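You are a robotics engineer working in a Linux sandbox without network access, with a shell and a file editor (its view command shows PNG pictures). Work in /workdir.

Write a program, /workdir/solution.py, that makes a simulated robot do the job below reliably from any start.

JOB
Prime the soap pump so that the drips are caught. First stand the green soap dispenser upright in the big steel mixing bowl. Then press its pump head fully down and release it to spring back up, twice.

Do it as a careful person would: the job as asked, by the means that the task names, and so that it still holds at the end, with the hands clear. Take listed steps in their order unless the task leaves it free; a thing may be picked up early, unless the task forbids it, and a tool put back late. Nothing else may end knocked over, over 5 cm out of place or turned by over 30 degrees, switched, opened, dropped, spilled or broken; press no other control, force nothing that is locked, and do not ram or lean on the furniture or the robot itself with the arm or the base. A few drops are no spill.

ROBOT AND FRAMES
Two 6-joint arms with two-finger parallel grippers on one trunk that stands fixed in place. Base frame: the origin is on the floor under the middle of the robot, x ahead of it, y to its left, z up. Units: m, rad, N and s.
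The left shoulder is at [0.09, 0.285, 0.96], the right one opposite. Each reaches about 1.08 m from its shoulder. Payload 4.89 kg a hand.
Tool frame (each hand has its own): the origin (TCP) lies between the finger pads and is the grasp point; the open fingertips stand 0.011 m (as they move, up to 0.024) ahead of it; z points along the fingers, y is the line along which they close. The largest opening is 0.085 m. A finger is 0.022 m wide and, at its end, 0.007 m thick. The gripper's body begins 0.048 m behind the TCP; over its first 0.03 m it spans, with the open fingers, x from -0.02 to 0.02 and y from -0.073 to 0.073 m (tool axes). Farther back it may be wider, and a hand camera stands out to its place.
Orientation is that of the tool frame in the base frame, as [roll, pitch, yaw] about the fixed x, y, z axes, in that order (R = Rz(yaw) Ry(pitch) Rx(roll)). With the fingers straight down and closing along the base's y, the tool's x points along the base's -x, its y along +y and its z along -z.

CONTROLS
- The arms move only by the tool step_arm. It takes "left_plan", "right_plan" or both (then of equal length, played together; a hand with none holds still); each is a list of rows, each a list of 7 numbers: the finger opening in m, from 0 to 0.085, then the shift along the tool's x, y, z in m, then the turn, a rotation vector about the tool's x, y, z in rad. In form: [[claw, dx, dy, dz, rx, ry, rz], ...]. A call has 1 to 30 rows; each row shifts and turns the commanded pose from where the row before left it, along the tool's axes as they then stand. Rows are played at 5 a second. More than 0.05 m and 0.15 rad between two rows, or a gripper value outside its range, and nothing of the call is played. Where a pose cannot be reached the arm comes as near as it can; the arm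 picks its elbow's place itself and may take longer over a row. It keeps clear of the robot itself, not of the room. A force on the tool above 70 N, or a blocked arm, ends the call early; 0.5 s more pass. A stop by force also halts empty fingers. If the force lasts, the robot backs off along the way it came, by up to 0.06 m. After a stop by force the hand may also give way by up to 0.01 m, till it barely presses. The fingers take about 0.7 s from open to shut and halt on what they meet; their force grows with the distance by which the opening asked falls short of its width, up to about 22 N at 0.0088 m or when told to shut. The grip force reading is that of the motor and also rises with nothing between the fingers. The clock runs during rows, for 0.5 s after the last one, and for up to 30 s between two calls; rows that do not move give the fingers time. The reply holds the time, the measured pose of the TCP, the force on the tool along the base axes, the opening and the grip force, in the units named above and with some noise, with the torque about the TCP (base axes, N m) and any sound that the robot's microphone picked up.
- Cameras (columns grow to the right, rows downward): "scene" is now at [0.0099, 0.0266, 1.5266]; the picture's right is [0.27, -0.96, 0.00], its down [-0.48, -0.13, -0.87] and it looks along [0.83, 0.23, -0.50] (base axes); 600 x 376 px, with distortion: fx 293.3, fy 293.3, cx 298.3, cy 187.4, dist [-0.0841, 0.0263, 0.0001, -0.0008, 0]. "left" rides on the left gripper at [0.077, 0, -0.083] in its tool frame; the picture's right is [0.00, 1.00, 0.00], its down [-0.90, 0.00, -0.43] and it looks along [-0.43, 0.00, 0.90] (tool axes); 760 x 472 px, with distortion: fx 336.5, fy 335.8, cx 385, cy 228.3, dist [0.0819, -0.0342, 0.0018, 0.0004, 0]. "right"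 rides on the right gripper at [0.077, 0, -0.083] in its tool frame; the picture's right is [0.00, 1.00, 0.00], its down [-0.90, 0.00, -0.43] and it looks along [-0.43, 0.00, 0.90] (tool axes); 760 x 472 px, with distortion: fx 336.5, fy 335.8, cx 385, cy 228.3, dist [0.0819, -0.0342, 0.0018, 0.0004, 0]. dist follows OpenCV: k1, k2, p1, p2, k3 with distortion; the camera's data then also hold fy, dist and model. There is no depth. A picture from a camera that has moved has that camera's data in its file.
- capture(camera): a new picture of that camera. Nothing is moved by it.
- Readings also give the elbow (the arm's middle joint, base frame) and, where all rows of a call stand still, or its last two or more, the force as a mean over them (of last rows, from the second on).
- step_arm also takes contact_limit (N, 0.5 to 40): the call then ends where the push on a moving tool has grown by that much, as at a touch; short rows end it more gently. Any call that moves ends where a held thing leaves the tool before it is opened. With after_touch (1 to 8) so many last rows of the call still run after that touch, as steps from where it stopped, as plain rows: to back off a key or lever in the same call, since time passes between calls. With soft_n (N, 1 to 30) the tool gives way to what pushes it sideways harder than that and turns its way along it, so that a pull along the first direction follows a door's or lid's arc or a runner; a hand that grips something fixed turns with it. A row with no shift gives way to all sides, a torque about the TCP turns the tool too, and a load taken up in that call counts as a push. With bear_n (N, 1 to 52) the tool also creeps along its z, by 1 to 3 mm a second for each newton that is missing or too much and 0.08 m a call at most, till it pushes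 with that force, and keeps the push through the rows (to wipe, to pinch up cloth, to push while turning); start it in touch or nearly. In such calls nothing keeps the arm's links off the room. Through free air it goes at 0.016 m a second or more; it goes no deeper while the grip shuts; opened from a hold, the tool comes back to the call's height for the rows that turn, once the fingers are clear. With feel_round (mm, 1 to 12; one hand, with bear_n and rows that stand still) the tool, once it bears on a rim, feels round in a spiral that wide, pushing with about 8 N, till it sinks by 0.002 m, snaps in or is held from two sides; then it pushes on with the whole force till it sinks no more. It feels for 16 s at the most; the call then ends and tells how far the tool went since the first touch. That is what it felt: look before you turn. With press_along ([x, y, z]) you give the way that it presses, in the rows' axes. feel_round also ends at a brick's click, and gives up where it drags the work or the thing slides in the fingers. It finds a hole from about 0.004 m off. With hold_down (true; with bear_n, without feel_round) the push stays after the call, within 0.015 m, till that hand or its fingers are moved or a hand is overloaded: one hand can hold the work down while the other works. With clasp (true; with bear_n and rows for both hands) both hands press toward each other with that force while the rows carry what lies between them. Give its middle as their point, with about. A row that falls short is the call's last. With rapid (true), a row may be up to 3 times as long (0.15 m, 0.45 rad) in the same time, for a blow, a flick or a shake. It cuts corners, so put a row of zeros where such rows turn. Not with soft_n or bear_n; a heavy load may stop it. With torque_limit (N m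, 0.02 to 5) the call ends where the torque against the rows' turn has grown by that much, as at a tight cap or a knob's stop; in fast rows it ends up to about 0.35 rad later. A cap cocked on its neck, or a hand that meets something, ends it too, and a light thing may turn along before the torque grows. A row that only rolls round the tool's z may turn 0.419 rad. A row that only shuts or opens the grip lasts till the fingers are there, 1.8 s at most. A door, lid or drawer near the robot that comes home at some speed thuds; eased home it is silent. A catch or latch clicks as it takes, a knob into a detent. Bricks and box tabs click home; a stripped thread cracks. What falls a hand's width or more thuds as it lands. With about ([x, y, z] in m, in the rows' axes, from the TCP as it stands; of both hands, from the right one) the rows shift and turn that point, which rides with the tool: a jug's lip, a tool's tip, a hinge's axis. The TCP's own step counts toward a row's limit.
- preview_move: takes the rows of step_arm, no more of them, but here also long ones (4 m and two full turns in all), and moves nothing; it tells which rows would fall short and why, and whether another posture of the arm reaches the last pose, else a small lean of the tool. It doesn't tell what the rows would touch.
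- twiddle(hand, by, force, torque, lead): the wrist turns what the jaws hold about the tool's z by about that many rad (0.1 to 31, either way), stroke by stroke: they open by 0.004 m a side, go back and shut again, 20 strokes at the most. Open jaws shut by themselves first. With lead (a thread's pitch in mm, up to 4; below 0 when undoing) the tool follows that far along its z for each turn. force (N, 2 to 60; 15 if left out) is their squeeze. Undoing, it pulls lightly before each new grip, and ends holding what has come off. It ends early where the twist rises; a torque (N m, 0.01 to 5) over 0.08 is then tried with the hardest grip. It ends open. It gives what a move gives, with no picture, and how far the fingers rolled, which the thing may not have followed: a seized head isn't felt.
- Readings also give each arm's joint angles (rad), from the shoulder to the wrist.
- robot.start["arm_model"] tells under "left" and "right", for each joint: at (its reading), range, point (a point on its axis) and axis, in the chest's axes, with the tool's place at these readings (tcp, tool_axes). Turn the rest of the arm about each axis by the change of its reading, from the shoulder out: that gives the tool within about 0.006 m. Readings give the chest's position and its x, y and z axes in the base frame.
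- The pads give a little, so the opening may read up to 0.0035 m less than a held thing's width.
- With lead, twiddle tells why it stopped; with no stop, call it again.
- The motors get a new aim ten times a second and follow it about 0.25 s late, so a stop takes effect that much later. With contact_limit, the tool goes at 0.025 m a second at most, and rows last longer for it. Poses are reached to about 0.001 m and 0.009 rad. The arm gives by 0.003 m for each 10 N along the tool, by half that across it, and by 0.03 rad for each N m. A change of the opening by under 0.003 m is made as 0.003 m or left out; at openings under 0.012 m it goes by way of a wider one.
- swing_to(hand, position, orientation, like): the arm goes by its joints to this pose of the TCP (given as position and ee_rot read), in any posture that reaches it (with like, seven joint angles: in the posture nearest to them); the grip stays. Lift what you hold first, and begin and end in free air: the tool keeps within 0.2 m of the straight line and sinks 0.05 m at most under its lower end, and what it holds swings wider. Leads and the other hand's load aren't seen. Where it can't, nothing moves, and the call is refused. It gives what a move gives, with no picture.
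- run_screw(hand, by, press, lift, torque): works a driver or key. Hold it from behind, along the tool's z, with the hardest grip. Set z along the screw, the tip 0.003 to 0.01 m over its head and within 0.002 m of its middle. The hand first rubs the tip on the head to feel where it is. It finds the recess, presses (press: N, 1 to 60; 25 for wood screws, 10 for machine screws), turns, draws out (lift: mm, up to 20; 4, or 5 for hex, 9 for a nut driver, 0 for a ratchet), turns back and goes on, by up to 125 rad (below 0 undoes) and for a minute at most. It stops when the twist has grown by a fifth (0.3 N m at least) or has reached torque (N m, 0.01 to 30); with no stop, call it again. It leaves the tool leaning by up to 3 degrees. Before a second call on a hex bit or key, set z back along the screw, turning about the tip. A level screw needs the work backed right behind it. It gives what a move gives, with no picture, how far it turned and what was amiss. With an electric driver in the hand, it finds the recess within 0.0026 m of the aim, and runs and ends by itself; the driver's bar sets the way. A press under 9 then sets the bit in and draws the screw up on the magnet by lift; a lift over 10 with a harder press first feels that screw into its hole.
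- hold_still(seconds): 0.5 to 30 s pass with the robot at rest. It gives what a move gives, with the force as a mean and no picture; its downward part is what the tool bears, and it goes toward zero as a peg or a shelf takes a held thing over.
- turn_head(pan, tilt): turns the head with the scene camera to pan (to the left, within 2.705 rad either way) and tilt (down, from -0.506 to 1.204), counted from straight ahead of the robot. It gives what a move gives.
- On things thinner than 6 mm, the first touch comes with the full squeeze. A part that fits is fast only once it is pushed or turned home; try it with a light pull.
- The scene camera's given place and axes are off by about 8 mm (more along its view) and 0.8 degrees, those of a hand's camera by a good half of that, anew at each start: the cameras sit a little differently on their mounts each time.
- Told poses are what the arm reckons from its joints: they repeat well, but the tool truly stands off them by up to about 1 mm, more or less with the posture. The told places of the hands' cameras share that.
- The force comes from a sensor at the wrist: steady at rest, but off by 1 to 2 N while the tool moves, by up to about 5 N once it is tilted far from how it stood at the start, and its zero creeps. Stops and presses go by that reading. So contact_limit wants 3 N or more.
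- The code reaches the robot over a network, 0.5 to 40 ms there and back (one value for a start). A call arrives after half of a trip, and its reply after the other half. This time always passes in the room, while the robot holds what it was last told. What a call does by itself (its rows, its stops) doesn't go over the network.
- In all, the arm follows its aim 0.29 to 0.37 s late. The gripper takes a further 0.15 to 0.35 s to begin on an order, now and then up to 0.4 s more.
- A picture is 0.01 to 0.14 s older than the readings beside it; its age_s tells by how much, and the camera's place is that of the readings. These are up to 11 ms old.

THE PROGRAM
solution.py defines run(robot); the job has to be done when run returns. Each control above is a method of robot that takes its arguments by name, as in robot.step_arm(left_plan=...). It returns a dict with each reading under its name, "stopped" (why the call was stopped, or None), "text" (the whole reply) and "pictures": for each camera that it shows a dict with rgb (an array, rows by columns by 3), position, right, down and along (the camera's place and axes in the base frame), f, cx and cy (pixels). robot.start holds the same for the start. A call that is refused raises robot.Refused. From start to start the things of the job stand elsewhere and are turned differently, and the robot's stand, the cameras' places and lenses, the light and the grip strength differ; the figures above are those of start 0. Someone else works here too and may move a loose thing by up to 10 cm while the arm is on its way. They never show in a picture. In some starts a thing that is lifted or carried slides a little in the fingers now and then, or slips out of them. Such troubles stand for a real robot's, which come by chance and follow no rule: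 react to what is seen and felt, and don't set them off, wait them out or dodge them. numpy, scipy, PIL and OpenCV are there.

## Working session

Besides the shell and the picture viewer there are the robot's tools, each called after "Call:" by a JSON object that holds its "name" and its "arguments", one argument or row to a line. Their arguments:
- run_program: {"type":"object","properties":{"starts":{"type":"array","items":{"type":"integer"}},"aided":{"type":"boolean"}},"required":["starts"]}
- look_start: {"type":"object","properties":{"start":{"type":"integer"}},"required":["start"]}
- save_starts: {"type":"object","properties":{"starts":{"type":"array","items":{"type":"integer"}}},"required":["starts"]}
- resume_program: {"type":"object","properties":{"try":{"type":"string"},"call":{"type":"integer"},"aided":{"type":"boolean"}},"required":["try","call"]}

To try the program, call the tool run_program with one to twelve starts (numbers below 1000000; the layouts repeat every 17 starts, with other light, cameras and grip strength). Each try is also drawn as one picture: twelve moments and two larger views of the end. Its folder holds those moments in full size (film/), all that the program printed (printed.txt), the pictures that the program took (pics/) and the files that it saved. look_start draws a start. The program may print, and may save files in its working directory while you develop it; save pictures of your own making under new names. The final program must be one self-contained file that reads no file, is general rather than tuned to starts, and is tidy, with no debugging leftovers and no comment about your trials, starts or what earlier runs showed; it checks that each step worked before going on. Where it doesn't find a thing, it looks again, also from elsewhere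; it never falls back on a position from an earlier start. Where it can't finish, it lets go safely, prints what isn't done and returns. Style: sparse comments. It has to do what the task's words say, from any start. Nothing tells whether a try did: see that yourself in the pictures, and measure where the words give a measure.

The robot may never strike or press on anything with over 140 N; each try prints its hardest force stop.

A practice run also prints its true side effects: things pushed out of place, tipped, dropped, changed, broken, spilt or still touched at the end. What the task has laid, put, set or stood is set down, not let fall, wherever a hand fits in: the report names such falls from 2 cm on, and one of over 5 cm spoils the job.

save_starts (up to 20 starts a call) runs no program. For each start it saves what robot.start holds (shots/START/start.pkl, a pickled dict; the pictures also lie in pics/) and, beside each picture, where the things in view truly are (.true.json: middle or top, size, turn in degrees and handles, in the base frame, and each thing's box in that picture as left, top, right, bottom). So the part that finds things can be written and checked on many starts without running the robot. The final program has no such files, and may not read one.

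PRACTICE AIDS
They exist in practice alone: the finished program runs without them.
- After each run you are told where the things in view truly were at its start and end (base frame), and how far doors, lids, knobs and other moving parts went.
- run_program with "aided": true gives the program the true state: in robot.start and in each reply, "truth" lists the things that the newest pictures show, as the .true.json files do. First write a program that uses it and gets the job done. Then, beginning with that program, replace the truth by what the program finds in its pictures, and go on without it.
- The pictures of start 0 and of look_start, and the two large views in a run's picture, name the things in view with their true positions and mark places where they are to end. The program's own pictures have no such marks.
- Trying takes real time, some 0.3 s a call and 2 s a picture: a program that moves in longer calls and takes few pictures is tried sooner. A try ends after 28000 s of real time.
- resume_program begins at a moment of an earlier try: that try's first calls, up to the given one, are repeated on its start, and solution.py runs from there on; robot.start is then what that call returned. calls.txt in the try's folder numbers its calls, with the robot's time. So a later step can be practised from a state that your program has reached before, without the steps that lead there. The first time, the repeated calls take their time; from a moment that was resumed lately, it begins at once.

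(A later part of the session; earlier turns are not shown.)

```bash
cd /workdir; sed -n 1,420p dev/final.py
```

```text
from collections import namedtuple

import cv2
import numpy as np
from scipy.spatial.transform import Rotation

UP = np.array([0.0, 0.0, 1.0])


# ---------------------------------------------------------------- geometry

class Pose(namedtuple("Pose", "p R")):
    def apply(self, points):
        return np.asarray(points) @ self.R.T + self.p

    def local(self, points):
        return (np.asarray(points) - self.p) @ self.R

    def then(self, inner):
        return Pose(self.apply(inner.p), self.R @ inner.R)

    def inverse(self):
        return Pose(-self.p @ self.R, self.R.T)

    def shifted(self, by):
        return Pose(self.p + by, self.R)

    def turned(self, rotvec, about):
        turn = rotation(rotvec)
        return Pose(about + turn @ (self.p - about), turn @ self.R)

    def at_height(self, z):
        return Pose(np.append(self.p[:2], z), self.R)

    @property
    def tilt(self):
        return np.arccos(np.clip(self.R[2, 2], -1, 1))

    @property
    def yaw(self):
        return np.arctan2(self.R[1, 0] - self.R[0, 1], self.R[0, 0] + self.R[1, 1])


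def rotation(rotvec):
    return Rotation.from_rotvec(rotvec).as_matrix()


def rotvec(R):
    return Rotation.from_matrix(R).as_rotvec()


def standing(p, yaw=0.0):
    return Pose(np.array(p, float), rotation(UP * yaw))


def blend(a, b, share):
    return Pose(a.p + (b.p - a.p) * share, rotation(rotvec(b.R @ a.R.T) * share) @ a.R)


def between(a, b, step, turn):
    """Even steps from pose a to pose b, without a."""
    count = int(max(np.linalg.norm(b.p - a.p) / step, np.linalg.norm(rotvec(b.R @ a.R.T)) / turn)) + 1
    return [blend(a, b, (i + 1) / count) for i in range(count)]


def along(poses, step=0.04, turn=0.25):
    return [pose for a, b in zip(poses, poses[1:]) for pose in between(a, b, step, turn)]


def flat_gap(a, b):
    return np.linalg.norm(a[..., :2] - b[..., :2], axis=-1)


def unit(v):
    return v / (np.linalg.norm(v, axis=-1, keepdims=True) + 1e-12)


def ramp(v, zero, one):
    return np.clip((v - zero) / (one - zero), 0, 1)


def ring(a, b, z, power=2.0, count=48):
    t = np.linspace(0, 2 * np.pi, count, endpoint=False)
    c, s = np.cos(t), np.sin(t)
    r = (abs(c) ** power + abs(s) ** power) ** (-1 / power)
    return np.column_stack([a * r * c, b * r * s, np.full(count, z)])


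# ---------------------------------------------------------------- shapes

class Shell:
    """A closed surface through a stack of rings."""

    def __init__(self, rings):
        ends = [np.tile(r.mean(0), (len(r), 1)) for r in (rings[0], rings[-1])]
        self.grid = g = np.array([ends[0], *rings, ends[1]])
        self.next = n = np.roll(g, -1, 1)
        cross = np.cross(n[1:] - g[:-1], g[1:] - n[:-1])
        self.normals = unit(cross)
        self.areas = np.linalg.norm(cross, axis=-1) / 2
        self.middles = (g[1:] + g[:-1] + n[1:] + n[:-1]) / 4

    def scatter(self, count):
        share = np.cumsum(self.areas) / self.areas.sum()
        k = np.searchsorted(share, (np.arange(count) + np.arange(count) * 0.618 % 1) / count)
        return self.middles.reshape(-1, 3)[k], self.normals.reshape(-1, 3)[k]

    def outline(self, eye):
        front = ((eye - self.middles) * self.normals).sum(-1) > 0
        rising = front != np.roll(front, 1, 1)
        level = front[1:] != front[:-1]
        return (np.vstack([self.grid[:-1][rising], self.grid[1:-1][level]]),
                np.vstack([self.grid[1:][rising], self.next[1:-1][level]]))


# The dispenser's frame: origin under its foot, z up its axis, x along the nozzle.
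BODY_PROFILE = np.array([  # height, half length, half width, squareness
    [0.000, 0.0344, 0.0207, 2.7], [0.003, 0.0377, 0.0225, 2.7], [0.008, 0.0390, 0.0245, 2.7],
    [0.030, 0.0390, 0.0255, 2.7], [0.060, 0.0389, 0.0249, 2.7], [0.072, 0.0385, 0.0243, 2.7],
    [0.082, 0.0350, 0.0226, 2.5], [0.092, 0.0264, 0.0186, 2.2], [0.102, 0.0168, 0.0149, 2.1],
    [0.109, 0.0128, 0.0128, 2.0], [0.118, 0.0128, 0.0128, 2.0]])
CAP_PROFILE = np.array([  # height, radius
    [0.1176, 0.0156], [0.1245, 0.0156], [0.1314, 0.0156], [0.1338, 0.0122], [0.1339, 0.0079],
    [0.1366, 0.0079], [0.1367, 0.0040], [0.1445, 0.0040], [0.1530, 0.0040]])
HEAD_PROFILE = np.array([  # along the nozzle, half width, bottom, top
    [-0.0107, 0.0081, 0.1536, 0.1645], [-0.0079, 0.0110, 0.1533, 0.1653], [0.0058, 0.0112, 0.1530, 0.1654],
    [0.0372, 0.0054, 0.1542, 0.1647]])
LABEL_HEIGHTS = (0.011, 0.072)
BOWL_PROFILE = np.array([  # radius, height
    [0.0, 0.003], [0.045, 0.003], [0.070, 0.020], [0.088, 0.048], [0.099, 0.078], [0.103, 0.103], [0.110, 0.103]])
BOWL_RADIUS, BOWL_HEIGHT, BOWL_FLOOR = 0.110, 0.105, 0.004


def resample(profile, step):
    knots = profile[:, 0]
    at = np.unique(np.concatenate([np.linspace(a, b, int(np.ceil((b - a) / step)) + 1)
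                                   for a, b in zip(knots, knots[1:])]))
    return np.column_stack([np.interp(at, knots, column) for column in profile.T])


def head_ring(x, half, bottom, top):
    y, z, _ = ring(half, (top - bottom) / 2, 0, 6.0, 16).T
    return np.column_stack([np.full(len(y), x), y, z + (top + bottom) / 2])


class Dispenser:
    middle, nose = UP * 0.09, 0.04

    def __init__(self):
        self.body = Shell([ring(a, b, z, n) for z, a, b, n in resample(BODY_PROFILE, 0.005)])
        self.cap = Shell([ring(r, r, z, count=24) for z, r in CAP_PROFILE])
        self.head = Shell([head_ring(*row) for row in resample(HEAD_PROFILE, 0.004)])
        self.shells = (self.body, self.cap, self.head)
        body, cap, head = self.body.scatter(170), self.cap.scatter(40), self.head.scatter(60)
        self.points, self.normals = (np.vstack(v) for v in zip(body, cap, head))
        z = self.points[:, 2]
        self.is_white = np.arange(len(z)) >= len(body[0])
        self.is_label = (z > LABEL_HEIGHTS[0]) & (z < LABEL_HEIGHTS[1]) & (abs(self.points[:, 0]) < 0.037)

    def likeness(self, view, p, R, gap):
        """How well the colours in a view agree with each of many poses."""
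        points, normals = self.points @ R.transpose(0, 2, 1) + p[:, None], self.normals @ R.transpose(0, 2, 1)
        facing = (unit(view.eye - points) * normals).sum(-1)
        inner, outer = (sample(view.tints, view.project(points + g * normals)) for g in (-gap, gap))
        green, white, wood = np.moveaxis(inner, -1, 0)
        face = np.where(self.is_white, white - green, np.where(self.is_label, np.maximum(green, 0.7 * white), green))
        step = inner - outer
        edge = np.where(self.is_white, step[..., 1] + 0.5 * abs(step[..., 2]),
                        step[..., 0] + self.is_label * np.maximum(step[..., 1], 0) * 0.5 - 0.5 * step[..., 2])
        front, grazing = np.maximum(facing, 0), np.maximum(1 - abs(facing) / 0.4, 0)
        return (front * (face - wood)).sum(1) / front.sum(1) + (grazing * edge).sum(1) / grazing.sum(1)

    def outline(self, eye):
        a, b = (np.vstack(ends) for ends in zip(*(s.outline(eye) for s in self.shells)))
        seen = ~self.hidden((a + b) / 2, eye)
        return a[seen], b[seen]

    def hidden(self, points, eye):
        sight = points[:, None] + np.geomspace(0.002, 0.12, 28)[:, None] * unit(eye - points)[:, None]
        x, y, z = np.moveaxis(sight, -1, 0)

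        def at(profile, key):
            return [np.interp(key, profile[:, 0], c, left=0, right=0) for c in profile.T[1:]]

        (a, b, n), (r,), (w, low, high) = at(BODY_PROFILE, z), at(CAP_PROFILE, z), at(HEAD_PROFILE, x)
        skin = 0.0008
        body = (a > 0) & (abs(x / (a - skin)) ** n + abs(y / (b - skin)) ** n < 1)
        cap = np.hypot(x, y) < r - skin
        head = (abs(y) < w - skin) & (z > low + skin) & (z < high - skin)
        return (body | cap | head).any(1)


class Bowl:
    middle, nose = UP * BOWL_HEIGHT, 0.0

    def __init__(self):
        self.lip = Shell([ring(BOWL_RADIUS, BOWL_RADIUS, z, count=120) for z in (0.1015, 0.1040)])
        self.spokes = ring(1, 1, 0, count=24)
        self.wall = resample(BOWL_PROFILE, 0.001)

    def distance(self, points):
        section = np.column_stack([np.hypot(points[:, 0], points[:, 1]), points[:, 2]])
        return np.linalg.norm(section[:, None] - self.wall, axis=-1).min(1)

    def outline(self, eye):
        return self.lip.outline(eye)

    def likeness(self, view, p, R, gap):
        def tints(radius):
            points = (self.spokes * radius + UP * 0.103) @ R.transpose(0, 2, 1) + p[:, None]
            return sample(view.tints, view.project(points))

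        outer, inner, deep = tints(BOWL_RADIUS + gap), tints(BOWL_RADIUS - gap), tints(0.06)
        step = inner - outer
        return (np.clip(step[..., 1] - step[..., 2], -1, 1) - inner[..., 2] - deep[..., 2]).mean(1)


class Pads:
    """The edges of the open finger pads that the hand's camera sees against the room."""

    middle = np.array([0.077, 0.0, -0.084])

    def __init__(self, opening):
        y = opening / 2
        lines = [((0.011, y + 0.002, 0.00835), (0.011, y + 0.0055, 0.00835), (0, 0, 1)),
                 ((0.007, y, 0.0117), (-0.005, y, 0.0117), (0, -1, 1)),
                 ((-0.01075, y, 0.004), (-0.011, y, -0.022), (-1, -1, 0)),
                 ((0.011, y + 0.0064, 0.008), (0.011, y + 0.0064, 0.004), (1, 1, 0))]
        starts = np.vstack([np.linspace(a, b, 11)[:-1] for a, b, _ in lines])
        ends = np.vstack([np.linspace(a, b, 11)[1:] for a, b, _ in lines])
        outward = np.repeat([unit(np.array(n, float)) for _, _, n in lines], 10, 0)
        self.starts, self.ends, self.outward = (np.vstack([v, v * [1, -1, 1]]) for v in (starts, ends, outward))

    def outline(self, eye):
        return self.starts, self.ends


# ---------------------------------------------------------------- pictures

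class View:
    def __init__(self, picture, mount=None):
        axes = np.column_stack([picture[k] for k in ("right", "down", "along")])
        self.pose = Pose(np.array(picture["position"], float), Rotation.from_matrix(axes).as_matrix())
        if mount is not None:
            self.pose = self.pose.then(mount)
        self.eye, self.axes = self.pose.p, self.pose.R.T
        self.focal = np.array([picture["f"], picture.get("fy", picture["f"])])
        self.centre = np.array([picture["cx"], picture["cy"]])
        self.dist = np.array(picture.get("dist", np.zeros(5)), float)
        self.rgb = cv2.GaussianBlur(np.asarray(picture["rgb"], np.float32), (0, 0), 0.8)
        self.root = np.sqrt(self.rgb + 8)
        r, g, b = np.moveaxis(np.log(self.rgb + 12), 2, 0)
        spread = np.maximum(np.maximum(r, g), b) - np.minimum(np.minimum(r, g), b)
        green = ramp(g - np.maximum(r, b), 0.03, 0.45)
        white = ramp(spread, 0.55, 0.25) * ramp((r + g + b) / 3, np.log(45), np.log(150))
        wood = ramp(r - g, 0.15, 0.35) * ramp(r - b, 0.3, 0.6)
        self.tints = np.dstack([green, white, wood]).astype(np.float32)

    def project(self, points):
        x, y, z = np.moveaxis((points - self.eye) @ self.axes.T, -1, 0)
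        z = np.maximum(z, 1e-3)
        x, y = x / z, y / z
        k1, k2, p1, p2, k3 = self.dist
        r2 = np.minimum(x * x + y * y, 3.0)
        gain = 1 + r2 * (k1 + r2 * (k2 + r2 * k3))
        u = x * gain + 2 * p1 * x * y + p2 * (r2 + 2 * x * x)
        v = y * gain + 2 * p2 * x * y + p1 * (r2 + 2 * y * y)
        return np.stack([u, v], -1) * self.focal + self.centre

    def inside(self, pixels, margin=0):
        size = np.array(self.rgb.shape[1::-1])
        return ((pixels >= margin) & (pixels <= size - 1 - margin)).all(-1)


def sample(image, pixels):
    pixels = np.clip(pixels, -1e4, 1e4).astype(np.float32)
    return cv2.remap(image, pixels[..., 0], pixels[..., 1], cv2.INTER_LINEAR)


def mount_error(pictures, tool, opening):
    """How a hand's camera sits off its told pose, from pictures of the open pads; the first is taken at tool."""
    views = [View({**pictures[0], "rgb": picture["rgb"]}) for picture in pictures]
    view, pads = views[0], Pads(opening)
    stack = np.array([v.rgb for v in views])
    backdrop = ramp(stack[..., 0].max(0), 40, 130) + ramp(np.ptp(stack, axis=0).max(-1), 15, 60)
    rng = np.random.default_rng(0)
    shift, spread = np.zeros(3), 0.005
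    for gap in (0.002, 0.0015, 0.001, 0.0007, 0.0005, 0.0005):
        tries = shift + spread * rng.normal(size=(600, 1, 3))
        outer, inner = (sample(backdrop, view.project(tool.apply(pads.starts + g * pads.outward + tries)))
                        for g in (gap, -gap))
        shift, spread = tries[np.argsort((inner - outer).mean(1))[:12], 0].mean(0), spread * 0.6
    seen, fit = snap(pads, views, tool.shifted(tool.R @ shift), [0.003] * 3 + [0.005] * 3, (3, 2, 2, 2))
    if fit < 0.5:
        return None
    return view.pose.inverse().then(tool).then(seen.inverse()).then(view.pose)


def snap(shape, views, pose, slack, reaches):
    """Pulls a shape's outline onto the edges in the views.

    slack is how far the pose may be off, in shift along and turn about the base axes.
    Gives the pose and the share of the outline that fits in the best view."""
    slack, offset = np.array(slack, float), np.zeros(6)
    origin, pivot = pose, pose.apply(shape.middle)

    def placed(x):
        return origin.turned(x[3:] * slack[3:], pivot).shifted(x[:3] * slack[:3])

    for reach in reaches:
        pose = placed(offset)
        matches = [m for m in (match_outline(shape, view, pose, reach) for view in views) if m]
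        if not matches:
            return pose, 0.0
        weight = np.concatenate([m.weight for m in matches])
        miss, *nudged = (np.concatenate([m.misses(placed(x)) for m in matches])
                         for x in (offset, *(offset + 0.01 * np.eye(6))))
        slope = (np.array(nudged) - miss).T / 0.01
        step = np.zeros(6)
        for _ in range(5):
            w = 0.05 * weight / (1 + ((miss + slope @ step) / (0.35 * reach)) ** 2)
            step = -np.linalg.solve(slope.T * w @ slope + np.eye(6), slope.T * w @ miss + offset)
        offset += step
    pose = placed(offset)
    return pose, max(m.weight @ (abs(m.misses(pose)) < 1.2) * m.scale for m in matches)


class Match(namedtuple("Match", "view points edges across weight scale")):
    def misses(self, pose):
        return ((self.view.project(pose.apply(self.points)) - self.edges) * self.across).sum(1)


def match_outline(shape, view, pose, reach):
    a, b = shape.outline(pose.local(view.eye))
    ua, ub = view.project(pose.apply(a)), view.project(pose.apply(b))
    length = np.linalg.norm(ub - ua, axis=1)
    inside = view.inside((ua + ub) / 2, reach + 3)
    keep = inside & (length > 0.05)
    if not keep.any():
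        return None
    at, across = (ua + ub)[keep] / 2, unit(ub - ua)[keep, ::-1] * [1, -1]
    miss, strength = nearest_edge(view, at, across, reach)
    return Match(view, (a + b)[keep] / 2, at + miss[:, None] * across, across, length[keep] * strength,
                 ramp(inside.mean(), 0.15, 0.45) / length[keep].sum())


def nearest_edge(view, at, across, reach):
    steps = np.arange(-reach - 1.5, reach + 2, 0.5)
    colours = sample(view.root, at[:, None] + steps[:, None] * across[:, None])
    change = np.linalg.norm(colours[:, 2:] - colours[:, :-2], axis=-1)
    left, middle, right = change[:, :-2], change[:, 1:-1], change[:, 2:]
    steps = steps[2:-2]
    peaks = np.where((middle >= left) & (middle >= right), middle, 0)
    k = np.arange(len(at)), (peaks * np.exp(-0.5 * (steps / reach) ** 2)).argmax(1)
    fine = 0.25 * (right[k] - left[k]) / np.maximum(2 * middle[k] - left[k] - right[k], 1e-6)
    return steps[k[1]] + np.clip(fine, -0.25, 0.25), ramp(peaks[k], 0.12, 0.5)


def anneal(shape, views, p, R, shift, turn, keep):
    """Breeds the poses that look most like the shape; gives the best few that differ from each other."""
    rng = np.random.default_rng(0)

    def scores(gap):
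        return np.concatenate([sum(shape.likeness(v, p[i:i + 500], R[i:i + 500], gap) for v in views)
                               for i in range(0, len(p), 500)]) / len(views)

    def distinct(score, count, apart):
        marks = (np.array([[0, 0, 0], [0, 0, 0.16], [shape.nose, 0, 0.16]]) @ R.transpose(0, 2, 1) + p[:, None])
        chosen, score = [], score.copy()
        while len(chosen) < count and score.max() > -np.inf:
            chosen.append(score.argmax())
            score[np.linalg.norm(marks - marks[chosen[-1]], axis=-1).max(1) < apart] = -np.inf
        return chosen

    for scale, count in ((1.0, 40), (0.7, 24), (0.5, 16), (0.35, 12), (0.25, 8), (0.15, 6)):
        parents = distinct(scores(0.002 + 0.005 * scale), count, 0.015)
        p, R = np.repeat(p[parents], 30, 0), np.repeat(R[parents], 30, 0)
        noise = rng.normal(size=(len(p), 6)) * np.concatenate([shift, turn]) * scale
        noise[::30] = 0
        middle = p + R @ shape.middle + noise[:, :3]
        R = rotation(noise[:, 3:]) @ R
        p = middle - R @ shape.middle
    return [Pose(p[k], R[k]) for k in distinct(scores(0.002), keep, 0.015)]


class Sighting(namedtuple("Sighting", "pose fit likeness")):
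    @property
    def merit(self):
        return self.fit + 0.6 * self.likeness


def judge(shape, views, guess, slack):
    pose, fit = snap(shape, views, guess, slack, (12, 8, 5, 3, 2, 2))
    likeness = np.mean([shape.likeness(v, pose.p[None], pose.R[None], 0.003)[0] for v in views])
    return Sighting(pose, fit, likeness)


def best_of(sightings):
    return max(sightings, key=lambda s: s.merit)


# ---------------------------------------------------------------- finding things

DISPENSER, BOWL = Dispenser(), Bowl()
FLAT = (0.008, 0.008, 0.001, 0.0, 0.0, 0.0)
ON_LEVEL = (0.008, 0.008, 0.001, 0.0, 0.0, 0.15)
UPRIGHT = (0.008, 0.008, 0.008, 0.0, 0.0, 0.15)
ANY_WAY = (0.008, 0.008, 0.008, 0.1, 0.1, 0.15)
CLOSE_BY = (0.004, 0.004, 0.004, 0.1, 0.1, 0.1)


def workspace(step, heights):
    return np.stack(np.meshgrid(np.arange(0.4, 1.25, step), np.arange(-0.9, 0.9, step), heights), -1)


def green_spots(views, heights, count):
    """Places around the arms that look green from all the views, the greenest first."""
    grid = workspace(0.012, heights)
    grid = grid.reshape(len(grid), -1, 3)
    score = np.zeros(grid.shape[:2])
```

```bash
cd /workdir; sed -n 420,800p dev/final.py
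```

```text
    score = np.zeros(grid.shape[:2])
    for view in views:
        near, far = (sample(cv2.GaussianBlur(view.tints[..., 0], (0, 0), s), view.project(grid)) for s in (9, 4))
        score += np.sqrt(np.where(np.linalg.norm(grid - view.eye, axis=-1) < 0.6, near, far) + 0.01)
    grid, score, spots = grid.reshape(-1, 3), score.ravel(), []
    for _ in range(count):
        spots.append(grid[score.argmax()])
        score[np.linalg.norm(grid - spots[-1], axis=1) < 0.09] = 0
    return spots


def fit_standing(view, spot, level=None):
    rng = np.random.default_rng(0)
    free = np.array([1, 1, level is None])
    foot = np.append(spot[:2], spot[2] - 0.06 if level is None else level)
    p = foot + 0.02 * free * rng.normal(size=(2000, 3))
    R = rotation(rng.uniform(-np.pi, np.pi, (len(p), 1)) * UP)
    guesses = anneal(DISPENSER, [view], p, R, 0.008 * free, UP * 0.3, keep=2)
    guesses.append(guesses[0].turned(UP * np.pi, guesses[0].p))
    return best_of([judge(DISPENSER, [view], g, UPRIGHT if level is None else ON_LEVEL) for g in guesses])


def fit_lying(view, spot, table):
    rng = np.random.default_rng(0)
    middle = np.append(spot[:2], table + 0.0245) + 0.02 * rng.normal(size=(2000, 3)) * [1, 1, 0]
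    R = rotation(rng.uniform(-np.pi, np.pi, (len(middle), 1)) * UP) @ rotation([np.pi / 2, 0, 0])
    guesses = anneal(DISPENSER, [view], middle - 0.06 * R[:, :, 2], R, [0.008, 0.008, 0], UP * 0.2, keep=2)
    guesses += [g.turned(g.R[:, 2] * np.pi, g.p) for g in guesses]
    return best_of([judge(DISPENSER, [view], g, ANY_WAY) for g in guesses])


def fit_leaning(view, spot):
    rng = np.random.default_rng(0)
    R = Rotation.random(9000, random_state=0).as_matrix()
    R = R[R[:, 2, 2] > -0.2]
    middle = spot + 0.02 * rng.normal(size=(len(R), 3))
    guesses = anneal(DISPENSER, [view], middle - 0.06 * R[:, :, 2], R, [0.008] * 3, [0.2] * 3, keep=6)
    best = best_of([judge(DISPENSER, [view], g, ANY_WAY) for g in guesses]).pose
    spun = [best.turned(best.R[:, 2] * a, best.p) for a in np.radians([0, -35, 35, 145, 180, 215])]
    best = best_of([judge(DISPENSER, [view], g, ANY_WAY) for g in spun]).pose
    return judge(DISPENSER, [view], best, ANY_WAY)


def fit_about(view, guess):
    bred = anneal(DISPENSER, [view], guess.p[None], guess.R[None], [0.003] * 3, [0.06] * 3, keep=3)
    return best_of([judge(DISPENSER, [view], g, CLOSE_BY) for g in [guess, *bred]])


def fit_held(view, guess, tool):
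    """Fits the dispenser near a guess, from which it may have slid down and swung between the fingers."""
    slid = [guess.shifted(-by * guess.R[:, 2]) for by in np.arange(0, 0.036, 0.005)]
    p, R = (np.array(v) for v in zip(*(pose.turned(swing * tool.R[:, 1], tool.apply([0, 0, 0.008]))
                                        for pose in slid for swing in np.linspace(-0.6, 0.6, 25))))
    bred = anneal(DISPENSER, [view], p, R, [0.002] * 3, [0.04] * 3, keep=3)
    return best_of([judge(DISPENSER, [view], g, CLOSE_BY) for g in [*slid, *bred]])


def fit_bowl(views, table, near=None):
    p = workspace(0.015, [table]).reshape(-1, 3)
    if near is not None:
        p = np.vstack([p[flat_gap(p, near) < 0.17], [*near[:2], table]])
    guesses = anneal(BOWL, views, p, np.tile(np.eye(3), (len(p), 1, 1)), [0.008, 0.008, 0], [0] * 3, keep=3)
    best = best_of([judge(BOWL, views, g, FLAT) for g in [*guesses, standing(p[-1])]])
    return best_of([best, *(judge(BOWL, views, best.pose.shifted(by), FLAT) for by in ring(0.009, 0.009, 0, count=4))])


def fit_rocked_bowl(view, table, load):
    """Fits a bowl that has rocked onto its side under a load at the given place."""
    rng = np.random.default_rng(0)
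    middle = np.append(load[:2], table + BOWL_HEIGHT) + rng.normal(size=(6000, 3)) * [0.025, 0.025, 0.005]
    R = rotation(unit(rng.normal(size=middle.shape) * [1, 1, 0]) * rng.uniform(0.7, 0.9, (len(middle), 1)))
    guesses = anneal(BOWL, [view], middle - R @ BOWL.middle, R, [0.008, 0.008, 0.002], [0.03, 0.03, 0.1], keep=6)
    return best_of([judge(BOWL, [view], g, (0.008, 0.008, 0.003, 0.03, 0.03, 0.1)) for g in guesses])


# ---------------------------------------------------------------- arms

OPEN, NARROW, SHUT = 0.085, 0.06, 0.0
FINGERTIP = 0.024
LOOKOUTS = [  # x, y outward, z, heading inward, tilt
    (0.52, 0.42, 1.20, 0.5, 0.5), (0.60, 0.30, 1.25, 0.1, 0.3), (0.50, 0.50, 1.22, -0.2, 0.6)]


class GiveUp(Exception):
    pass


def tool_rot(heading, tilt):
    """Fingers down, leaning by tilt toward the heading; the camera trails behind."""
    return rotation(UP * heading) @ rotation([0, -tilt, 0]) @ np.diag([-1.0, 1.0, -1.0])


class Arm:
    def __init__(self, robot, name):
        self.robot, self.name, self.reading = robot, name, robot.start
        self.side = 1 if name == "left" else -1
        self.base = np.array([0.06, 0.42 * self.side, 0.96])
        self.mount, self.shots = None, [robot.start["pictures"][name]]
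        self.parked = False

    @property
    def pose(self):
        angles = self.reading[self.name + "_ee_rot"]
        return Pose(np.array(self.reading[self.name + "_position"], float),
                    Rotation.from_euler("xyz", angles).as_matrix())

    @property
    def opening(self):
        return self.reading[self.name + "_opening"]

    @property
    def upward_force(self):
        return self.reading[self.name + "_ft_force"][2]

    def bearing(self, point):
        return np.arctan2(point[1] - self.base[1], point[0] - self.base[0])

    def wrist(self, tool):
        """The last and the first wrist joint's place, and the axis of the arm's hinges."""
        last = tool.p - 0.242 * tool.R[:, 2]
        angle = self.bearing(last) + self.side * np.arcsin(min(1, 0.134 / flat_gap(last, self.base)))
        hinge = np.array([-np.sin(angle), np.cos(angle), 0])
        return last, last - 0.1 * unit(np.cross(tool.R[:, 2], hinge)), hinge

    def reaches(self, tool, spare=0.0):
        last, first, hinge = self.wrist(tool)
        stretch = np.linalg.norm(first + 0.134 * self.side * hinge - self.base)
        roll = np.arccos(np.clip(unit(first - last) @ tool.R[:, 0], -1, 1))
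        return 0.2 < stretch < 0.805 - spare and abs(hinge @ tool.R[:, 2]) < 0.86 and roll < 2.9 - 10 * spare

    def bulk(self, tool, opening):
        """The hand and the wrist as balls: their middles and radii."""
        y = opening / 2
        finger = np.array([[0, y + 0.004, 0.008, 0.011], [0, y + 0.006, -0.015, 0.013], [0, 0.052, -0.05, 0.022]])
        hand = np.vstack([finger, finger * [1, -1, 1, 1], [0.077, 0, -0.092, 0.028],
                          [0, 0, -0.085, 0.038], [0, 0, -0.135, 0.045], [0, 0, -0.185, 0.045]])
        last, first, hinge = self.wrist(tool)
        joints = [last, first, first + 0.134 * self.side * hinge]
        return np.vstack([tool.apply(hand[:, :3]), joints]), np.append(hand[:, 3], [0.055] * 3)

    def follow(self, poses, claw, **options):
        """Goes through the poses and comes to rest; False if the robot cut that short."""
        steps = [a.inverse().then(b) for a, b in zip([self.pose, *poses], poses)]
        rows = [[claw, *s.p.tolist(), *rotvec(s.R).tolist()] for s in steps] + [[claw] + [0.0] * 6] * 2
        self.parked = False
        for i in range(0, len(rows), 30):
            self.reading = self.robot.step_arm(**{self.name + "_plan": rows[i:i + 30]}, **options)
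            if self.reading["stopped"]:
                return False
        return True

    def move(self, goal, claw, step=0.03, **options):
        return self.follow(between(self.pose, goal, step, 0.13), claw, **options)

    def rise(self, by, claw, step=0.02, **options):
        return self.move(self.pose.shifted(UP * by), claw, step, **options)

    def grip(self, claw):
        self.follow([self.pose] * 3, claw)

    def wait(self, seconds):
        self.reading = self.robot.hold_still(seconds=seconds)

    def back_off(self, claw):
        self.move(self.pose.shifted(-0.09 * self.pose.R[:, 2]), claw)

    def travel(self, goal, claw, ceiling):
        """Goes to a pose through free air, crossing no lower than the ceiling."""
        def raised(pose):
            return pose.shifted(max(ceiling - pose.p[2], 0) * (UP - 0.4 * unit(pose.p - self.base)))

        stops = [self.pose, raised(self.pose), raised(goal), goal]
        if not all(map(self.reaches, along(stops[1:3]))):
            middle = self.base + 0.8 * ((stops[1].p + stops[2].p) / 2 - self.base)
            stops.insert(2, Pose(middle, tool_rot(self.bearing(middle), 0.3)).at_height(max(middle[2], ceiling)))
        if not self.follow(along(stops, 0.045, 0.13), claw):
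            raise GiveUp(f"the {self.name} arm was stopped on its way")

    def park(self, lookout=0):
        x, y, z, heading, tilt = LOOKOUTS[lookout]
        goal = Pose(np.array([x, y * self.side, z]), tool_rot(-heading * self.side, tilt))
        if not self.parked or np.linalg.norm(goal.p - self.pose.p) > 0.02:
            self.travel(goal, OPEN, min(self.pose.p[2] + 0.1, z))
        self.parked = True

    def look(self):
        picture = self.robot.capture(camera=self.name)["pictures"][self.name]
        if self.mount is None and self.opening > OPEN - 0.002:
            self.shots = [picture, *self.shots[:2]]
            self.mount = mount_error(self.shots, self.pose, self.opening)
        return View(picture, self.mount)


# ---------------------------------------------------------------- grasps

COLLAR_HEIGHT, HEAD_HEIGHT = 0.1255, 0.1653
COLLAR_OPENINGS = (0.028, 0.034)
HAND_BOXES = np.array([  # one half of a hand that holds the collar, in the tool's frame
    [[-0.011, 0.015, -0.015], [0.011, 0.060, 0.024]], [[-0.02, 0.015, -0.06], [0.02, 0.073, -0.015]],
    [[-0.02, -1.0, -0.1], [0.02, 0.073, -0.048]], [[0.05, -1.0, -0.12], [0.105, 0.03, -0.07]]])


def collar_grasps():
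    """Tool poses in the dispenser's frame that hold its collar clear of head and body, each with a cost."""
    body = DISPENSER.points[DISPENSER.points[:, 2] < 0.1]
    rest = np.vstack([DISPENSER.head.grid.reshape(-1, 3), [0.035, 0, 0.145], body])
    grasps = []
    for heading in np.radians(np.arange(0, 360, 10)):
        for tilt in np.radians(np.arange(-120, 121, 10)):
            R = tool_rot(heading, tilt)
            grasp = Pose(UP * COLLAR_HEIGHT - 0.008 * R[:, 2], R)
            points = grasp.local(rest)[:, None]
            points[..., 1] = abs(points[..., 1])
            outside = np.maximum(np.maximum(HAND_BOXES[:, 0] - points, points - HAND_BOXES[:, 1]), 0)
            gap = np.linalg.norm(outside, axis=-1).min()
            if gap > 0.0012:
                grasps.append((grasp, abs(tilt - 0.35) - 250 * min(gap, 0.0035)))
    return grasps


GRASPS = collar_grasps()


# ---------------------------------------------------------------- the job

LOW, HIGH = 0.025, BOWL_HEIGHT + 0.025  # heights of the carried dispenser's foot over the table
BESIDE_BOWL = BOWL_RADIUS + 0.065
STANDOFF = 0.10
SPARE_REACH = 0.01
PRESSES = 2


def made_upright(pose):
    return standing(pose.p, pose.yaw)


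def laid_flat(pose):
    axis, side = unit(pose.R[:, 2] * [1, 1, 0]), UP * np.copysign(1, pose.R[2, 1])
    return Pose(pose.p, np.column_stack([np.cross(side, axis), side, axis]))


def is_upright(pose):
    return pose.tilt < np.radians(5)


def claw_for(pose):
    return OPEN if is_upright(pose) else NARROW


def turns(step):
    return sorted(np.radians(np.arange(-180 + step, 181, step)), key=abs)


class Job:
    def __init__(self, robot):
        self.robot = robot
        self.arms = [Arm(robot, "left"), Arm(robot, "right")]
        self.table = self.dispenser = self.bowl = None
        self.overview = []
        self.holder = self.held = None  # the arm that holds the dispenser, and its pose in that tool's frame
        self.set_down, self.presses = False, 0

    def do(self):
        self.robot.turn_head(pan=0.0, tilt=0.7)
        for _ in range(14):
            self.find_things()
            if not (self.stands_in_bowl() and self.set_down):
                self.move_dispenser()
            elif self.presses < PRESSES:
                self.prime()
            else:
                return
        raise GiveUp("too many attempts")

    def undone(self):
        steps = [] if self.stands_in_bowl() else ["standing the dispenser in the bowl"]
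        return steps + [f"press {n + 1} of the pump" for n in range(self.presses, PRESSES)]

    def clear_hands(self):
        if self.holder:
            self.let_go(self.holder)
        for arm in self.arms:
            arm.park()

    def other(self, arm):
        return self.arms[arm is self.arms[0]]

    def reach_out(self, arm, goal, claw):
        self.other(arm).park()
        arm.travel(goal, claw, goal.p[2] if self.table is None else self.table + 0.25)

    # ------------------------------------------------------------ looking

    def find_things(self):
        arm, view = self.find_dispenser()
        if self.bowl is None:
            self.search_bowl()
        if not self.track_bowl(arm, view):
            self.survey()
            self.search_bowl()

    def find_dispenser(self):
        def spots():
            if self.dispenser is not None:
                yield self.dispenser.apply(UP * 0.06)
            for lookout in range(len(LOOKOUTS)):
                yield from self.survey(lookout)

        for spot in spots():
            for swerve in (0.0, 0.7, -0.7):
                arm, view, spot = self.look_closely(spot, swerve)
                seen = view and self.recognise(view, spot)
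                if seen and seen.fit > 0.66 and seen.likeness > 0.75:
                    self.dispenser = seen.pose
                    self.table = seen.pose.p[2] if self.table is None else self.table
                    return arm, view
        self.dispenser = None
        raise GiveUp("the dispenser wasn't found")

    def look_closely(self, spot, swerve):
        """A close view of what is green at a spot, the arm that took it and the better known spot."""
        for _ in range(2):
            arm, tool = self.viewpoint(spot, swerve)
            if arm is None:
                return None, None, spot
            self.reach_out(arm, tool, OPEN)
            view, aim = arm.look(), spot
            if self.table is not None:
                spot = green_spots([view], [self.table + 0.055], 1)[0]
            if flat_gap(spot, aim) < 0.045:
                break
        return arm, view, spot

    def survey(self, lookout=0):
        """Looks over the whole table; gives the spots where the dispenser may be."""
        for arm in self.arms:
            arm.park(lookout)
        scene = View(self.robot.capture(camera="scene")["pictures"]["scene"])
        self.overview = [arm.look() for arm in self.arms] + [scene]
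        heights = np.arange(0.6, 1.05, 0.015) if self.table is None else self.table + np.array([0.03, 0.05, 0.07])
        return green_spots(self.overview, heights, 2)

    def viewpoint(self, spot, swerve):
        for distance in (0.19, 0.26, 0.33):
            for arm in sorted(self.arms, key=lambda a: flat_gap(a.base, spot)):
                for tilt in (0.35, 0.6):
                    R = tool_rot(arm.bearing(spot) + swerve * arm.side, tilt)
                    tool = Pose(spot - R @ [-0.005, 0, distance], R)
                    if arm.reaches(tool, SPARE_REACH):
                        return arm, tool
        return None, None

    def recognise(self, view, spot):
        if self.table is None:
            return fit_standing(view, spot)
        seen = fit_standing(view, spot, self.table + BOWL_FLOOR / 2)
        seen = judge(DISPENSER, [view], seen.pose, (0.008, 0.008, 0.003, 0.05, 0.05, 0.1))
        if seen.fit > 0.75:
            return seen
        return best_of([seen, fit_lying(view, spot, self.table), fit_leaning(view, spot)])

    def search_bowl(self):
        for lookout in range(len(LOOKOUTS)):
            if lookout:
                self.survey(lookout)
            seen = fit_bowl(self.overview[:2], self.table)
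            if seen.fit > 0.45:
                self.bowl = seen.pose
                return
        raise GiveUp("the bowl wasn't found")

    def track_bowl(self, arm, view):
        """Follows the bowl in a close view or, more roughly, from the other hand; False if neither shows it."""
        self.bowl = standing(self.bowl.p).at_height(self.table)
        seen = fit_bowl([view], self.table, self.bowl.p)
        if seen.fit < 0.6 and not self.holder and not is_upright(self.dispenser):
            seen = fit_rocked_bowl(view, self.table, self.dispenser.apply(UP * 0.06))
        if seen.fit > 0.6 and seen.likeness > 0.25:
            self.bowl = seen.pose
            return True
        seen = fit_bowl([self.other(arm).look()], self.table, self.bowl.p)
```

```bash
cd /workdir; sed -n 800,1170p dev/final.py
```

```text
        seen = fit_bowl([self.other(arm).look()], self.table, self.bowl.p)
        if seen.fit > 0.45 and flat_gap(seen.pose.p, self.bowl.p) > 0.035:
            self.bowl = seen.pose
        return seen.fit > 0.45

    def in_bowl(self, pose):
        return flat_gap(pose.p, self.bowl.p) < BOWL_RADIUS

    def stands_in_bowl(self):
        return (self.dispenser is not None and self.bowl is not None and is_upright(self.dispenser)
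                and flat_gap(self.dispenser.p, self.bowl.p) < 0.02)

    def table_is_bare(self, place, radii=(0.02, 0.04, 0.055), share=0.75):
        points = np.vstack([ring(r, r, self.table, count=16) for r in radii]) + place * [1, 1, 0]
        wood = np.max([sample(v.tints[..., 2], v.project(points[None]))[0] for v in self.overview], 0)
        beside = flat_gap(points, self.dispenser.apply(UP * 0.06)) > 0.06
        return not beside.any() or wood[beside].mean() > share

    def is_roomy(self, place):
        return self.table_is_bare(place) and self.table_is_bare(place, (0.085, 0.1), 0.85)

    # ------------------------------------------------------------ planning

    def can_take(self, arm, tools, opening, spare=SPARE_REACH):
        """Whether the arm reaches all these poses, clear of the table and the bowl."""
        def clear(tool):
            middles, radii = arm.bulk(tool, opening)
            gaps = np.minimum(middles[:, 2] - self.table, BOWL.distance(self.bowl.local(middles)))
            return (gaps - radii).min() > 0.003

        return all(arm.reaches(tool, spare) for tool in tools) and all(map(clear, tools))

    def can_approach(self, arm, grasp, pose, spare=SPARE_REACH):
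        tool = pose.then(grasp)
        approach = [tool.shifted(-back * tool.R[:, 2]) for back in (0, 0.03, 0.06, STANDOFF)]
        return self.can_take(arm, approach, claw_for(pose), spare)

    def can_carry(self, arm, grasp, stops, spare=SPARE_REACH):
        def can_hold(poses):
            return self.can_take(arm, [p.then(grasp) for p in poses], COLLAR_OPENINGS[1], spare)

        return can_hold(stops[1:]) and can_hold(along(stops))

    def can_place(self, arm, grasp, start, goal, spare=SPARE_REACH):
        return (self.can_take(arm, [goal.then(grasp)], OPEN, spare)
                and self.can_carry(arm, grasp, [start, *self.route(start, goal)], spare))

    def grasps(self, pose, arms):
        """The arms and grasps that can take the dispenser at a pose, the handiest first."""
        def cost(option):
            arm, grasp, grasp_cost = option
            tool = pose.then(grasp)
            return grasp_cost + 2 * abs(tool.R[2, 1]) + flat_gap(arm.wrist(tool)[1], arm.base)

        options = [(arm, *g) for arm in arms for g in GRASPS if arm.reaches(pose.then(g[0]), SPARE_REACH)]
        return ((arm, grasp) for arm, grasp, _ in sorted(options, key=cost) if self.can_approach(arm, grasp, pose))

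    def bowl_seat(self, yaw):
        return standing(self.bowl.p, yaw).at_height(self.table + BOWL_FLOOR)

    def nearest_seat(self, pose):
        """The upright pose near a given one in which the dispenser can stand."""
        if self.in_bowl(pose):
            return self.bowl_seat(pose.yaw)
        outward = (pose.p - self.bowl.p) * [1, 1, 0]
        place = self.bowl.p + unit(outward) * max(np.linalg.norm(outward), BESIDE_BOWL)
        return standing(place, pose.yaw).at_height(self.table)

    def bare_places(self, start, arm, reach):
        """Free places on the table within an arm's reach, first those on the way from start to the bowl."""
        places = workspace(0.04, [self.table]).reshape(-1, 3)
        places = places[(flat_gap(places, self.bowl.p) > BESIDE_BOWL + 0.04) & (flat_gap(places, arm.base) < reach)]
        cost = flat_gap(places, start.p) + flat_gap(places, self.bowl.p) + 0.5 * flat_gap(places, arm.base)
        return filter(self.is_roomy, places[np.argsort(cost)[:200]])

    def hoist(self, pose):
        """The stops that draw a fallen dispenser out of the bowl, or from under its rim, and up above it."""
        free = pose.shifted(0.05 * self.bowl.R[:, 2])
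        if not self.in_bowl(pose):
            outward = min((pose.apply(DISPENSER.points) - self.bowl.p) * [1, 1, 0], key=np.linalg.norm)
            free = pose.shifted(unit(outward) * max(BOWL_RADIUS + 0.02 - np.linalg.norm(outward), 0) + 0.005 * UP)
        return [free, free.at_height(self.table + HIGH + 0.025)]

    def plan_lift(self, arm, grasp, pose, spare=SPARE_REACH):
        """The stops by which the dispenser comes to hang upright.

        One that has fallen may first be hoisted and drawn nearer, and be swung round halfway."""
        seat, fallen, ways = self.nearest_seat(pose), pose.tilt > 0.5, []
        if not fallen or flat_gap(pose.p, self.bowl.p) > BOWL_RADIUS + HEAD_HEIGHT:
            ways.append([pose, seat.at_height(max(seat.p[2] + LOW, pose.p[2]))])
        if fallen:
            free, up = self.hoist(pose)
            for pull in (0.0, 0.07, 0.14):
                drawn = up.shifted(pull * unit((arm.base - up.p) * [1, 1, 0]))
                if not pull or self.in_bowl(drawn) or self.is_roomy(drawn.p):
                    ways.append([pose, free, up, drawn, made_upright(drawn)])
        for *before, top in ways:
            halfway = blend(before[-1], top, 0.5)
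            for turn in [0] if is_upright(pose) else turns(30):
                ending = [halfway, *(p.turned(UP * turn, p.p) for p in (halfway, top))] if turn else [top]
                if self.can_carry(arm, grasp, before + ending, spare):
                    return before[1:] + ending
        return None

    def route(self, start, goal):
        """The stops of the carried dispenser, up to the one over the goal. It stays low where it can."""
        low, high = self.table + LOW, self.table + HIGH
        last_low = goal.at_height(low)
        if self.in_bowl(goal):
            last_low = last_low.shifted(unit((start.p - goal.p) * [1, 1, 0]) * BESIDE_BOWL)
        way = np.linspace(start.p, last_low.p, 8)
        gaps = flat_gap(way, self.bowl.p)
        blocked = gaps.min() < min(gaps[0], BESIDE_BOWL - 0.02) or not all(map(self.table_is_bare, way))
        if blocked or self.in_bowl(start) or start.p[2] > low + 0.03:
            return [start.at_height(high), goal.at_height(high)]
        return [last_low, last_low.at_height(high), goal.at_height(high)] if self.in_bowl(goal) else [last_low]

    def goal_in_bowl(self, arm, grasp, start, spare=SPARE_REACH):
        goals = (self.bowl_seat(start.yaw + turn) for turn in turns(10))
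        return next((goal for goal in goals if self.can_place(arm, grasp, start, goal, spare)), None)

    def goal_on_table(self, arm, grasp, start):
        """A place where the dispenser can be set down, to be taken to the bowl with a new grasp."""
        taker = min(self.arms, key=lambda a: flat_gap(a.base, self.bowl.p))
        for place in self.bare_places(start, taker, 0.92):
            for turn in np.radians([0, 180, 30, -30, 150, 210]):
                goal = standing(place, taker.bearing(place) + turn)
                if self.can_place(arm, grasp, start, goal) and self.plan_pickup(goal, self.goal_in_bowl, [taker]):
                    return goal
        return None

    def plan_pickup(self, pose, find_goal, arms):
        """The handiest arm and grasp for the dispenser at a pose with which find_goal succeeds."""
        for arm, grasp in self.grasps(pose, arms):
            lift = self.plan_lift(arm, grasp, pose)
            if lift and find_goal(arm, grasp, lift[-1]):
                return arm, grasp
        return None

    def plan_shift(self):
        """An arm, a grasp and the stops that lay a fallen dispenser crosswise at a handier place."""
        pose, flat = self.dispenser, laid_flat(self.dispenser)
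        heading, (free, up) = np.arctan2(flat.R[1, 2], flat.R[0, 2]), self.hoist(pose)
        for arm, grasp in self.grasps(pose, self.arms):
            for place in self.bare_places(pose, arm, 0.84):
                for across in (np.pi / 2, -np.pi / 2):
                    R = rotation(UP * (arm.bearing(place) + across - heading)) @ flat.R
                    goal = Pose(place + UP * 0.035 - 0.08 * R[:, 2], R)
                    ends = goal.apply([[0, 0, 0], [0, 0, HEAD_HEIGHT]])
                    stops = [free, up, goal.at_height(up.p[2]), goal]
                    if (flat_gap(ends, self.bowl.p).min() > BESIDE_BOWL + 0.03 and all(map(self.table_is_bare, ends))
                            and self.can_carry(arm, grasp, [pose, *stops])):
                        return arm, grasp, stops
        raise GiveUp("no grasp takes the dispenser to the bowl")

    # ------------------------------------------------------------ standing it in the bowl

    def move_dispenser(self):
        plan = (self.plan_pickup(self.dispenser, self.goal_in_bowl, self.arms)
                or self.plan_pickup(self.dispenser, self.goal_on_table, self.arms))
        self.set_down = self.stands_in_bowl()
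        if plan:
            if self.pick_up(*plan):
                self.deliver(plan[0])
        elif not is_upright(self.dispenser):
            self.shift(*self.plan_shift())
        elif not self.stands_in_bowl():
            raise GiveUp("no grasp takes the dispenser to the bowl")

    def shift(self, arm, grasp, stops):
        if self.pick_up(arm, grasp):
            if self.carry(arm, stops, self.has_collar):
                arm.rise(-0.02, SHUT, step=0.004, contact_limit=4)
                self.release(arm)
            else:
                self.let_go(arm)

    def pick_up(self, arm, grasp):
        claw = claw_for(self.dispenser)
        tool = self.dispenser.then(grasp)
        self.reach_out(arm, tool.shifted(-STANDOFF * tool.R[:, 2]), claw)
        if not (self.still_there(arm, 0.015) and self.can_approach(arm, grasp, self.dispenser, 0.0)):
            return False
        if is_upright(self.dispenser) and not self.in_bowl(self.dispenser):
            self.table = self.dispenser.p[2]
        tool = self.dispenser.then(grasp)
        arm.move(tool.shifted(-0.07 * tool.R[:, 2]), claw)
        arrived = arm.move(tool, claw, step=0.005, contact_limit=4)
        if not arrived or (is_upright(self.dispenser) and not self.still_there(arm, 0.01)):
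            arm.back_off(claw)
            return False
        tool = self.dispenser.then(grasp)
        if np.linalg.norm(tool.p - arm.pose.p) > 0.002:
            arm.move(Pose(tool.p, arm.pose.R), claw, step=0.005)
        arm.grip(SHUT)
        if not self.has_collar(arm):
            print("missed the collar")
            arm.grip(claw)
            arm.back_off(claw)
            return False
        self.holder, self.held = arm, arm.pose.inverse().then(self.dispenser)
        return True

    def still_there(self, arm, tolerance):
        seen = fit_about(arm.look(), self.dispenser)
        marks = np.array([[0, 0, COLLAR_HEIGHT], [0.037, 0, HEAD_HEIGHT]])
        shift = np.linalg.norm(seen.pose.apply(marks) - self.dispenser.apply(marks), axis=1).max()
        if seen.fit < 0.5 or shift > tolerance:
            print("the dispenser isn't where it was")
            return False
        self.dispenser = made_upright(seen.pose) if seen.pose.tilt < np.radians(2) else seen.pose
        return True

    @staticmethod
    def has_collar(arm):
        return COLLAR_OPENINGS[0] < arm.opening < COLLAR_OPENINGS[1]

    @staticmethod
    def has_anything(arm):
        return arm.opening > 0.003

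    def in_hand(self, arm):
        return arm.pose.then(self.held)

    def check_hold(self, arm):
        """Looks how the dispenser has slid or swung in the fingers."""
        view, tool = arm.look(), arm.pose
        seen = fit_held(view, self.in_hand(arm), tool)
        if seen.fit > 0.5:
            self.held = tool.inverse().then(seen.pose)
        return view

    def carry(self, arm, stops, gripping):
        """Carries the dispenser through the stops for as long as gripping(arm) holds."""
        for stop in stops:
            poses = [p.then(self.held.inverse()) for p in between(self.in_hand(arm), stop, 0.025, 0.12)]
            for part in np.array_split(np.arange(len(poses)), (len(poses) + 7) // 8):
                if not (arm.follow([poses[i] for i in part], SHUT) and gripping(arm)):
                    return False
        return True

    def deliver(self, arm):
        """Takes the held dispenser into the bowl or, where this grasp can't, to a place on the way.

        It goes leg by leg, with a look at the hold and at the bowl before each."""
        going = self.lift(arm)
        for _ in range(8):
            if not going:
                break
            self.track_bowl(arm, self.check_hold(arm))
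            start, grasp = self.in_hand(arm), self.held.inverse()
            if not is_upright(start):
                going = self.lift(arm)
                continue
            spare = 0.0 if self.in_bowl(start) else SPARE_REACH / 2
            goal = self.goal_in_bowl(arm, grasp, start, spare) or self.goal_on_table(arm, grasp, start)
            if goal is None:
                break
            stops = self.route(start, goal)
            leg = next((i + 1 for i, stop in enumerate(stops) if flat_gap(stop.p, start.p) > 0.02), None)
            going = self.carry(arm, stops[:leg], self.has_collar)
            if going and leg is None:
                if self.lower(arm, goal):
                    self.set_down = self.in_bowl(goal)
                    self.release(arm)
                    return
                going = self.has_collar(arm) and arm.rise(LOW, SHUT)
        print("this grasp leads no further" if self.has_collar(arm) else "the dispenser slipped")
        self.let_go(arm)

    def lift(self, arm):
        stops = self.plan_lift(arm, self.held.inverse(), self.in_hand(arm), 0.0)
        return stops is not None and self.carry(arm, stops, self.has_collar)

    def lower(self, arm, goal):
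        """Lowers the dispenser until it stands; True if that is felt at the goal's height."""
        if not self.carry(arm, [goal.shifted(UP * 0.012)], self.has_collar):
            return False
        touched = not arm.rise(-0.022, SHUT, step=0.004, contact_limit=4)
        return touched and self.has_collar(arm) and abs(self.in_hand(arm).p[2] - goal.p[2]) < 0.008

    def let_go(self, arm):
        """Sets down what may still hang in the fingers, without leaning on the pump head, and opens."""
        if self.has_anything(arm) and not self.has_collar(arm):
            self.held = self.held.shifted((COLLAR_HEIGHT - HEAD_HEIGHT + 0.012) * self.held.R[:, 2])
        if self.has_anything(arm):
            self.check_hold(arm)
            pose = self.in_hand(arm)
            aloft = pose.p[2] > self.table + BOWL_HEIGHT / 2
            seat = self.nearest_seat(pose) if aloft or self.in_bowl(pose) else made_upright(pose).at_height(self.table)
            if not is_upright(pose) or pose.p[2] > seat.p[2] + 0.004:
                height = max(pose.p[2], self.table + HIGH if aloft else seat.p[2] + 0.008)
                self.carry(arm, [made_upright(pose).at_height(height), seat.at_height(height)], self.has_anything)
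            for _ in range(3):
                drop = self.in_hand(arm).p[2] - seat.p[2]
                if self.has_anything(arm) and drop > 0.004:
                    arm.rise(-drop - 0.002, SHUT, step=0.004, contact_limit=4)
        self.release(arm)

    def release(self, arm):
        pose = self.in_hand(arm)
        self.dispenser, self.holder = made_upright(pose).at_height(self.table), None
        arm.grip(claw_for(pose))
        arm.back_off(claw_for(pose))

    # ------------------------------------------------------------ priming the pump

    def prime(self):
        planned = self.dispenser.apply(UP * HEAD_HEIGHT)
        arm, touch = self.plan_press(planned)
        self.reach_out(arm, touch.shifted(UP * 0.05), SHUT)
        if self.still_there(arm, 0.01):
            touch = touch.shifted(self.dispenser.apply(UP * HEAD_HEIGHT) - planned)
            while self.presses < PRESSES and self.stroke(arm, touch):
                pass
            arm.move(touch.shifted(UP * 0.05), SHUT)

    def plan_press(self, top):
        """An arm and its pose with the shut fingertips just on the pump head."""
        for tilt in np.radians([0, 8, 16, 24, 32, 40]):
            for arm in sorted(self.arms, key=lambda a: flat_gap(a.base, top)):
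                R = tool_rot(arm.bearing(top), tilt)
                touch = Pose(top - R @ [0.011 if tilt else 0, 0, FINGERTIP], R)
                if self.can_take(arm, [touch.shifted(UP * z) for z in (0.05, -0.03)], SHUT):
                    return arm, touch
        raise GiveUp("the pump head is out of reach")

    def stroke(self, arm, touch):
        """Presses the pump head down to its stop and lets it up again; True if both were felt."""
        arm.move(touch.shifted(UP * 0.008), SHUT, step=0.01)
        free, depth = arm.upward_force, -0.008

        def push(to):
            nonlocal depth
            arm.rise(depth - to, SHUT, step=0.005)
            depth = to
            return arm.upward_force - free

        spring = next((f for f in map(push, (0.007, 0.010, 0.013)) if f > 2), 0)
        on_spring, at_stop, sprang_back = depth, False, False
        force = push(on_spring + 0.015) if spring else 0
        while not at_stop and depth < on_spring + 0.03 and 2 < force < 45:
            height = arm.pose.p[2]
            force = push(depth + 0.003)
            at_stop = height - arm.pose.p[2] < 0.0009
        travel = touch.p[2] - arm.pose.p[2]
        if at_stop and 0.006 < travel < 0.022:
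            self.presses += 1
            print(f"press {self.presses}: down {1000 * travel:.0f} mm to the stop, {force:.0f} N")
            if push(on_spring) < 0.3 * spring:
                arm.wait(3.0)
            sprang_back = arm.upward_force - free > 0.3 * spring
        push(-0.012)
        arm.wait(0.5)
        return sprang_back


def run(robot):
    job = Job(robot)
    try:
        job.do()
    except (GiveUp, robot.Refused) as reason:
        print(f"stopped because {reason}; not done:", ", ".join(job.undone()) or "the last check")
    try:
        job.clear_hands()
    except (GiveUp, robot.Refused) as reason:
        print(f"the hands may not be clear: {reason}")
```

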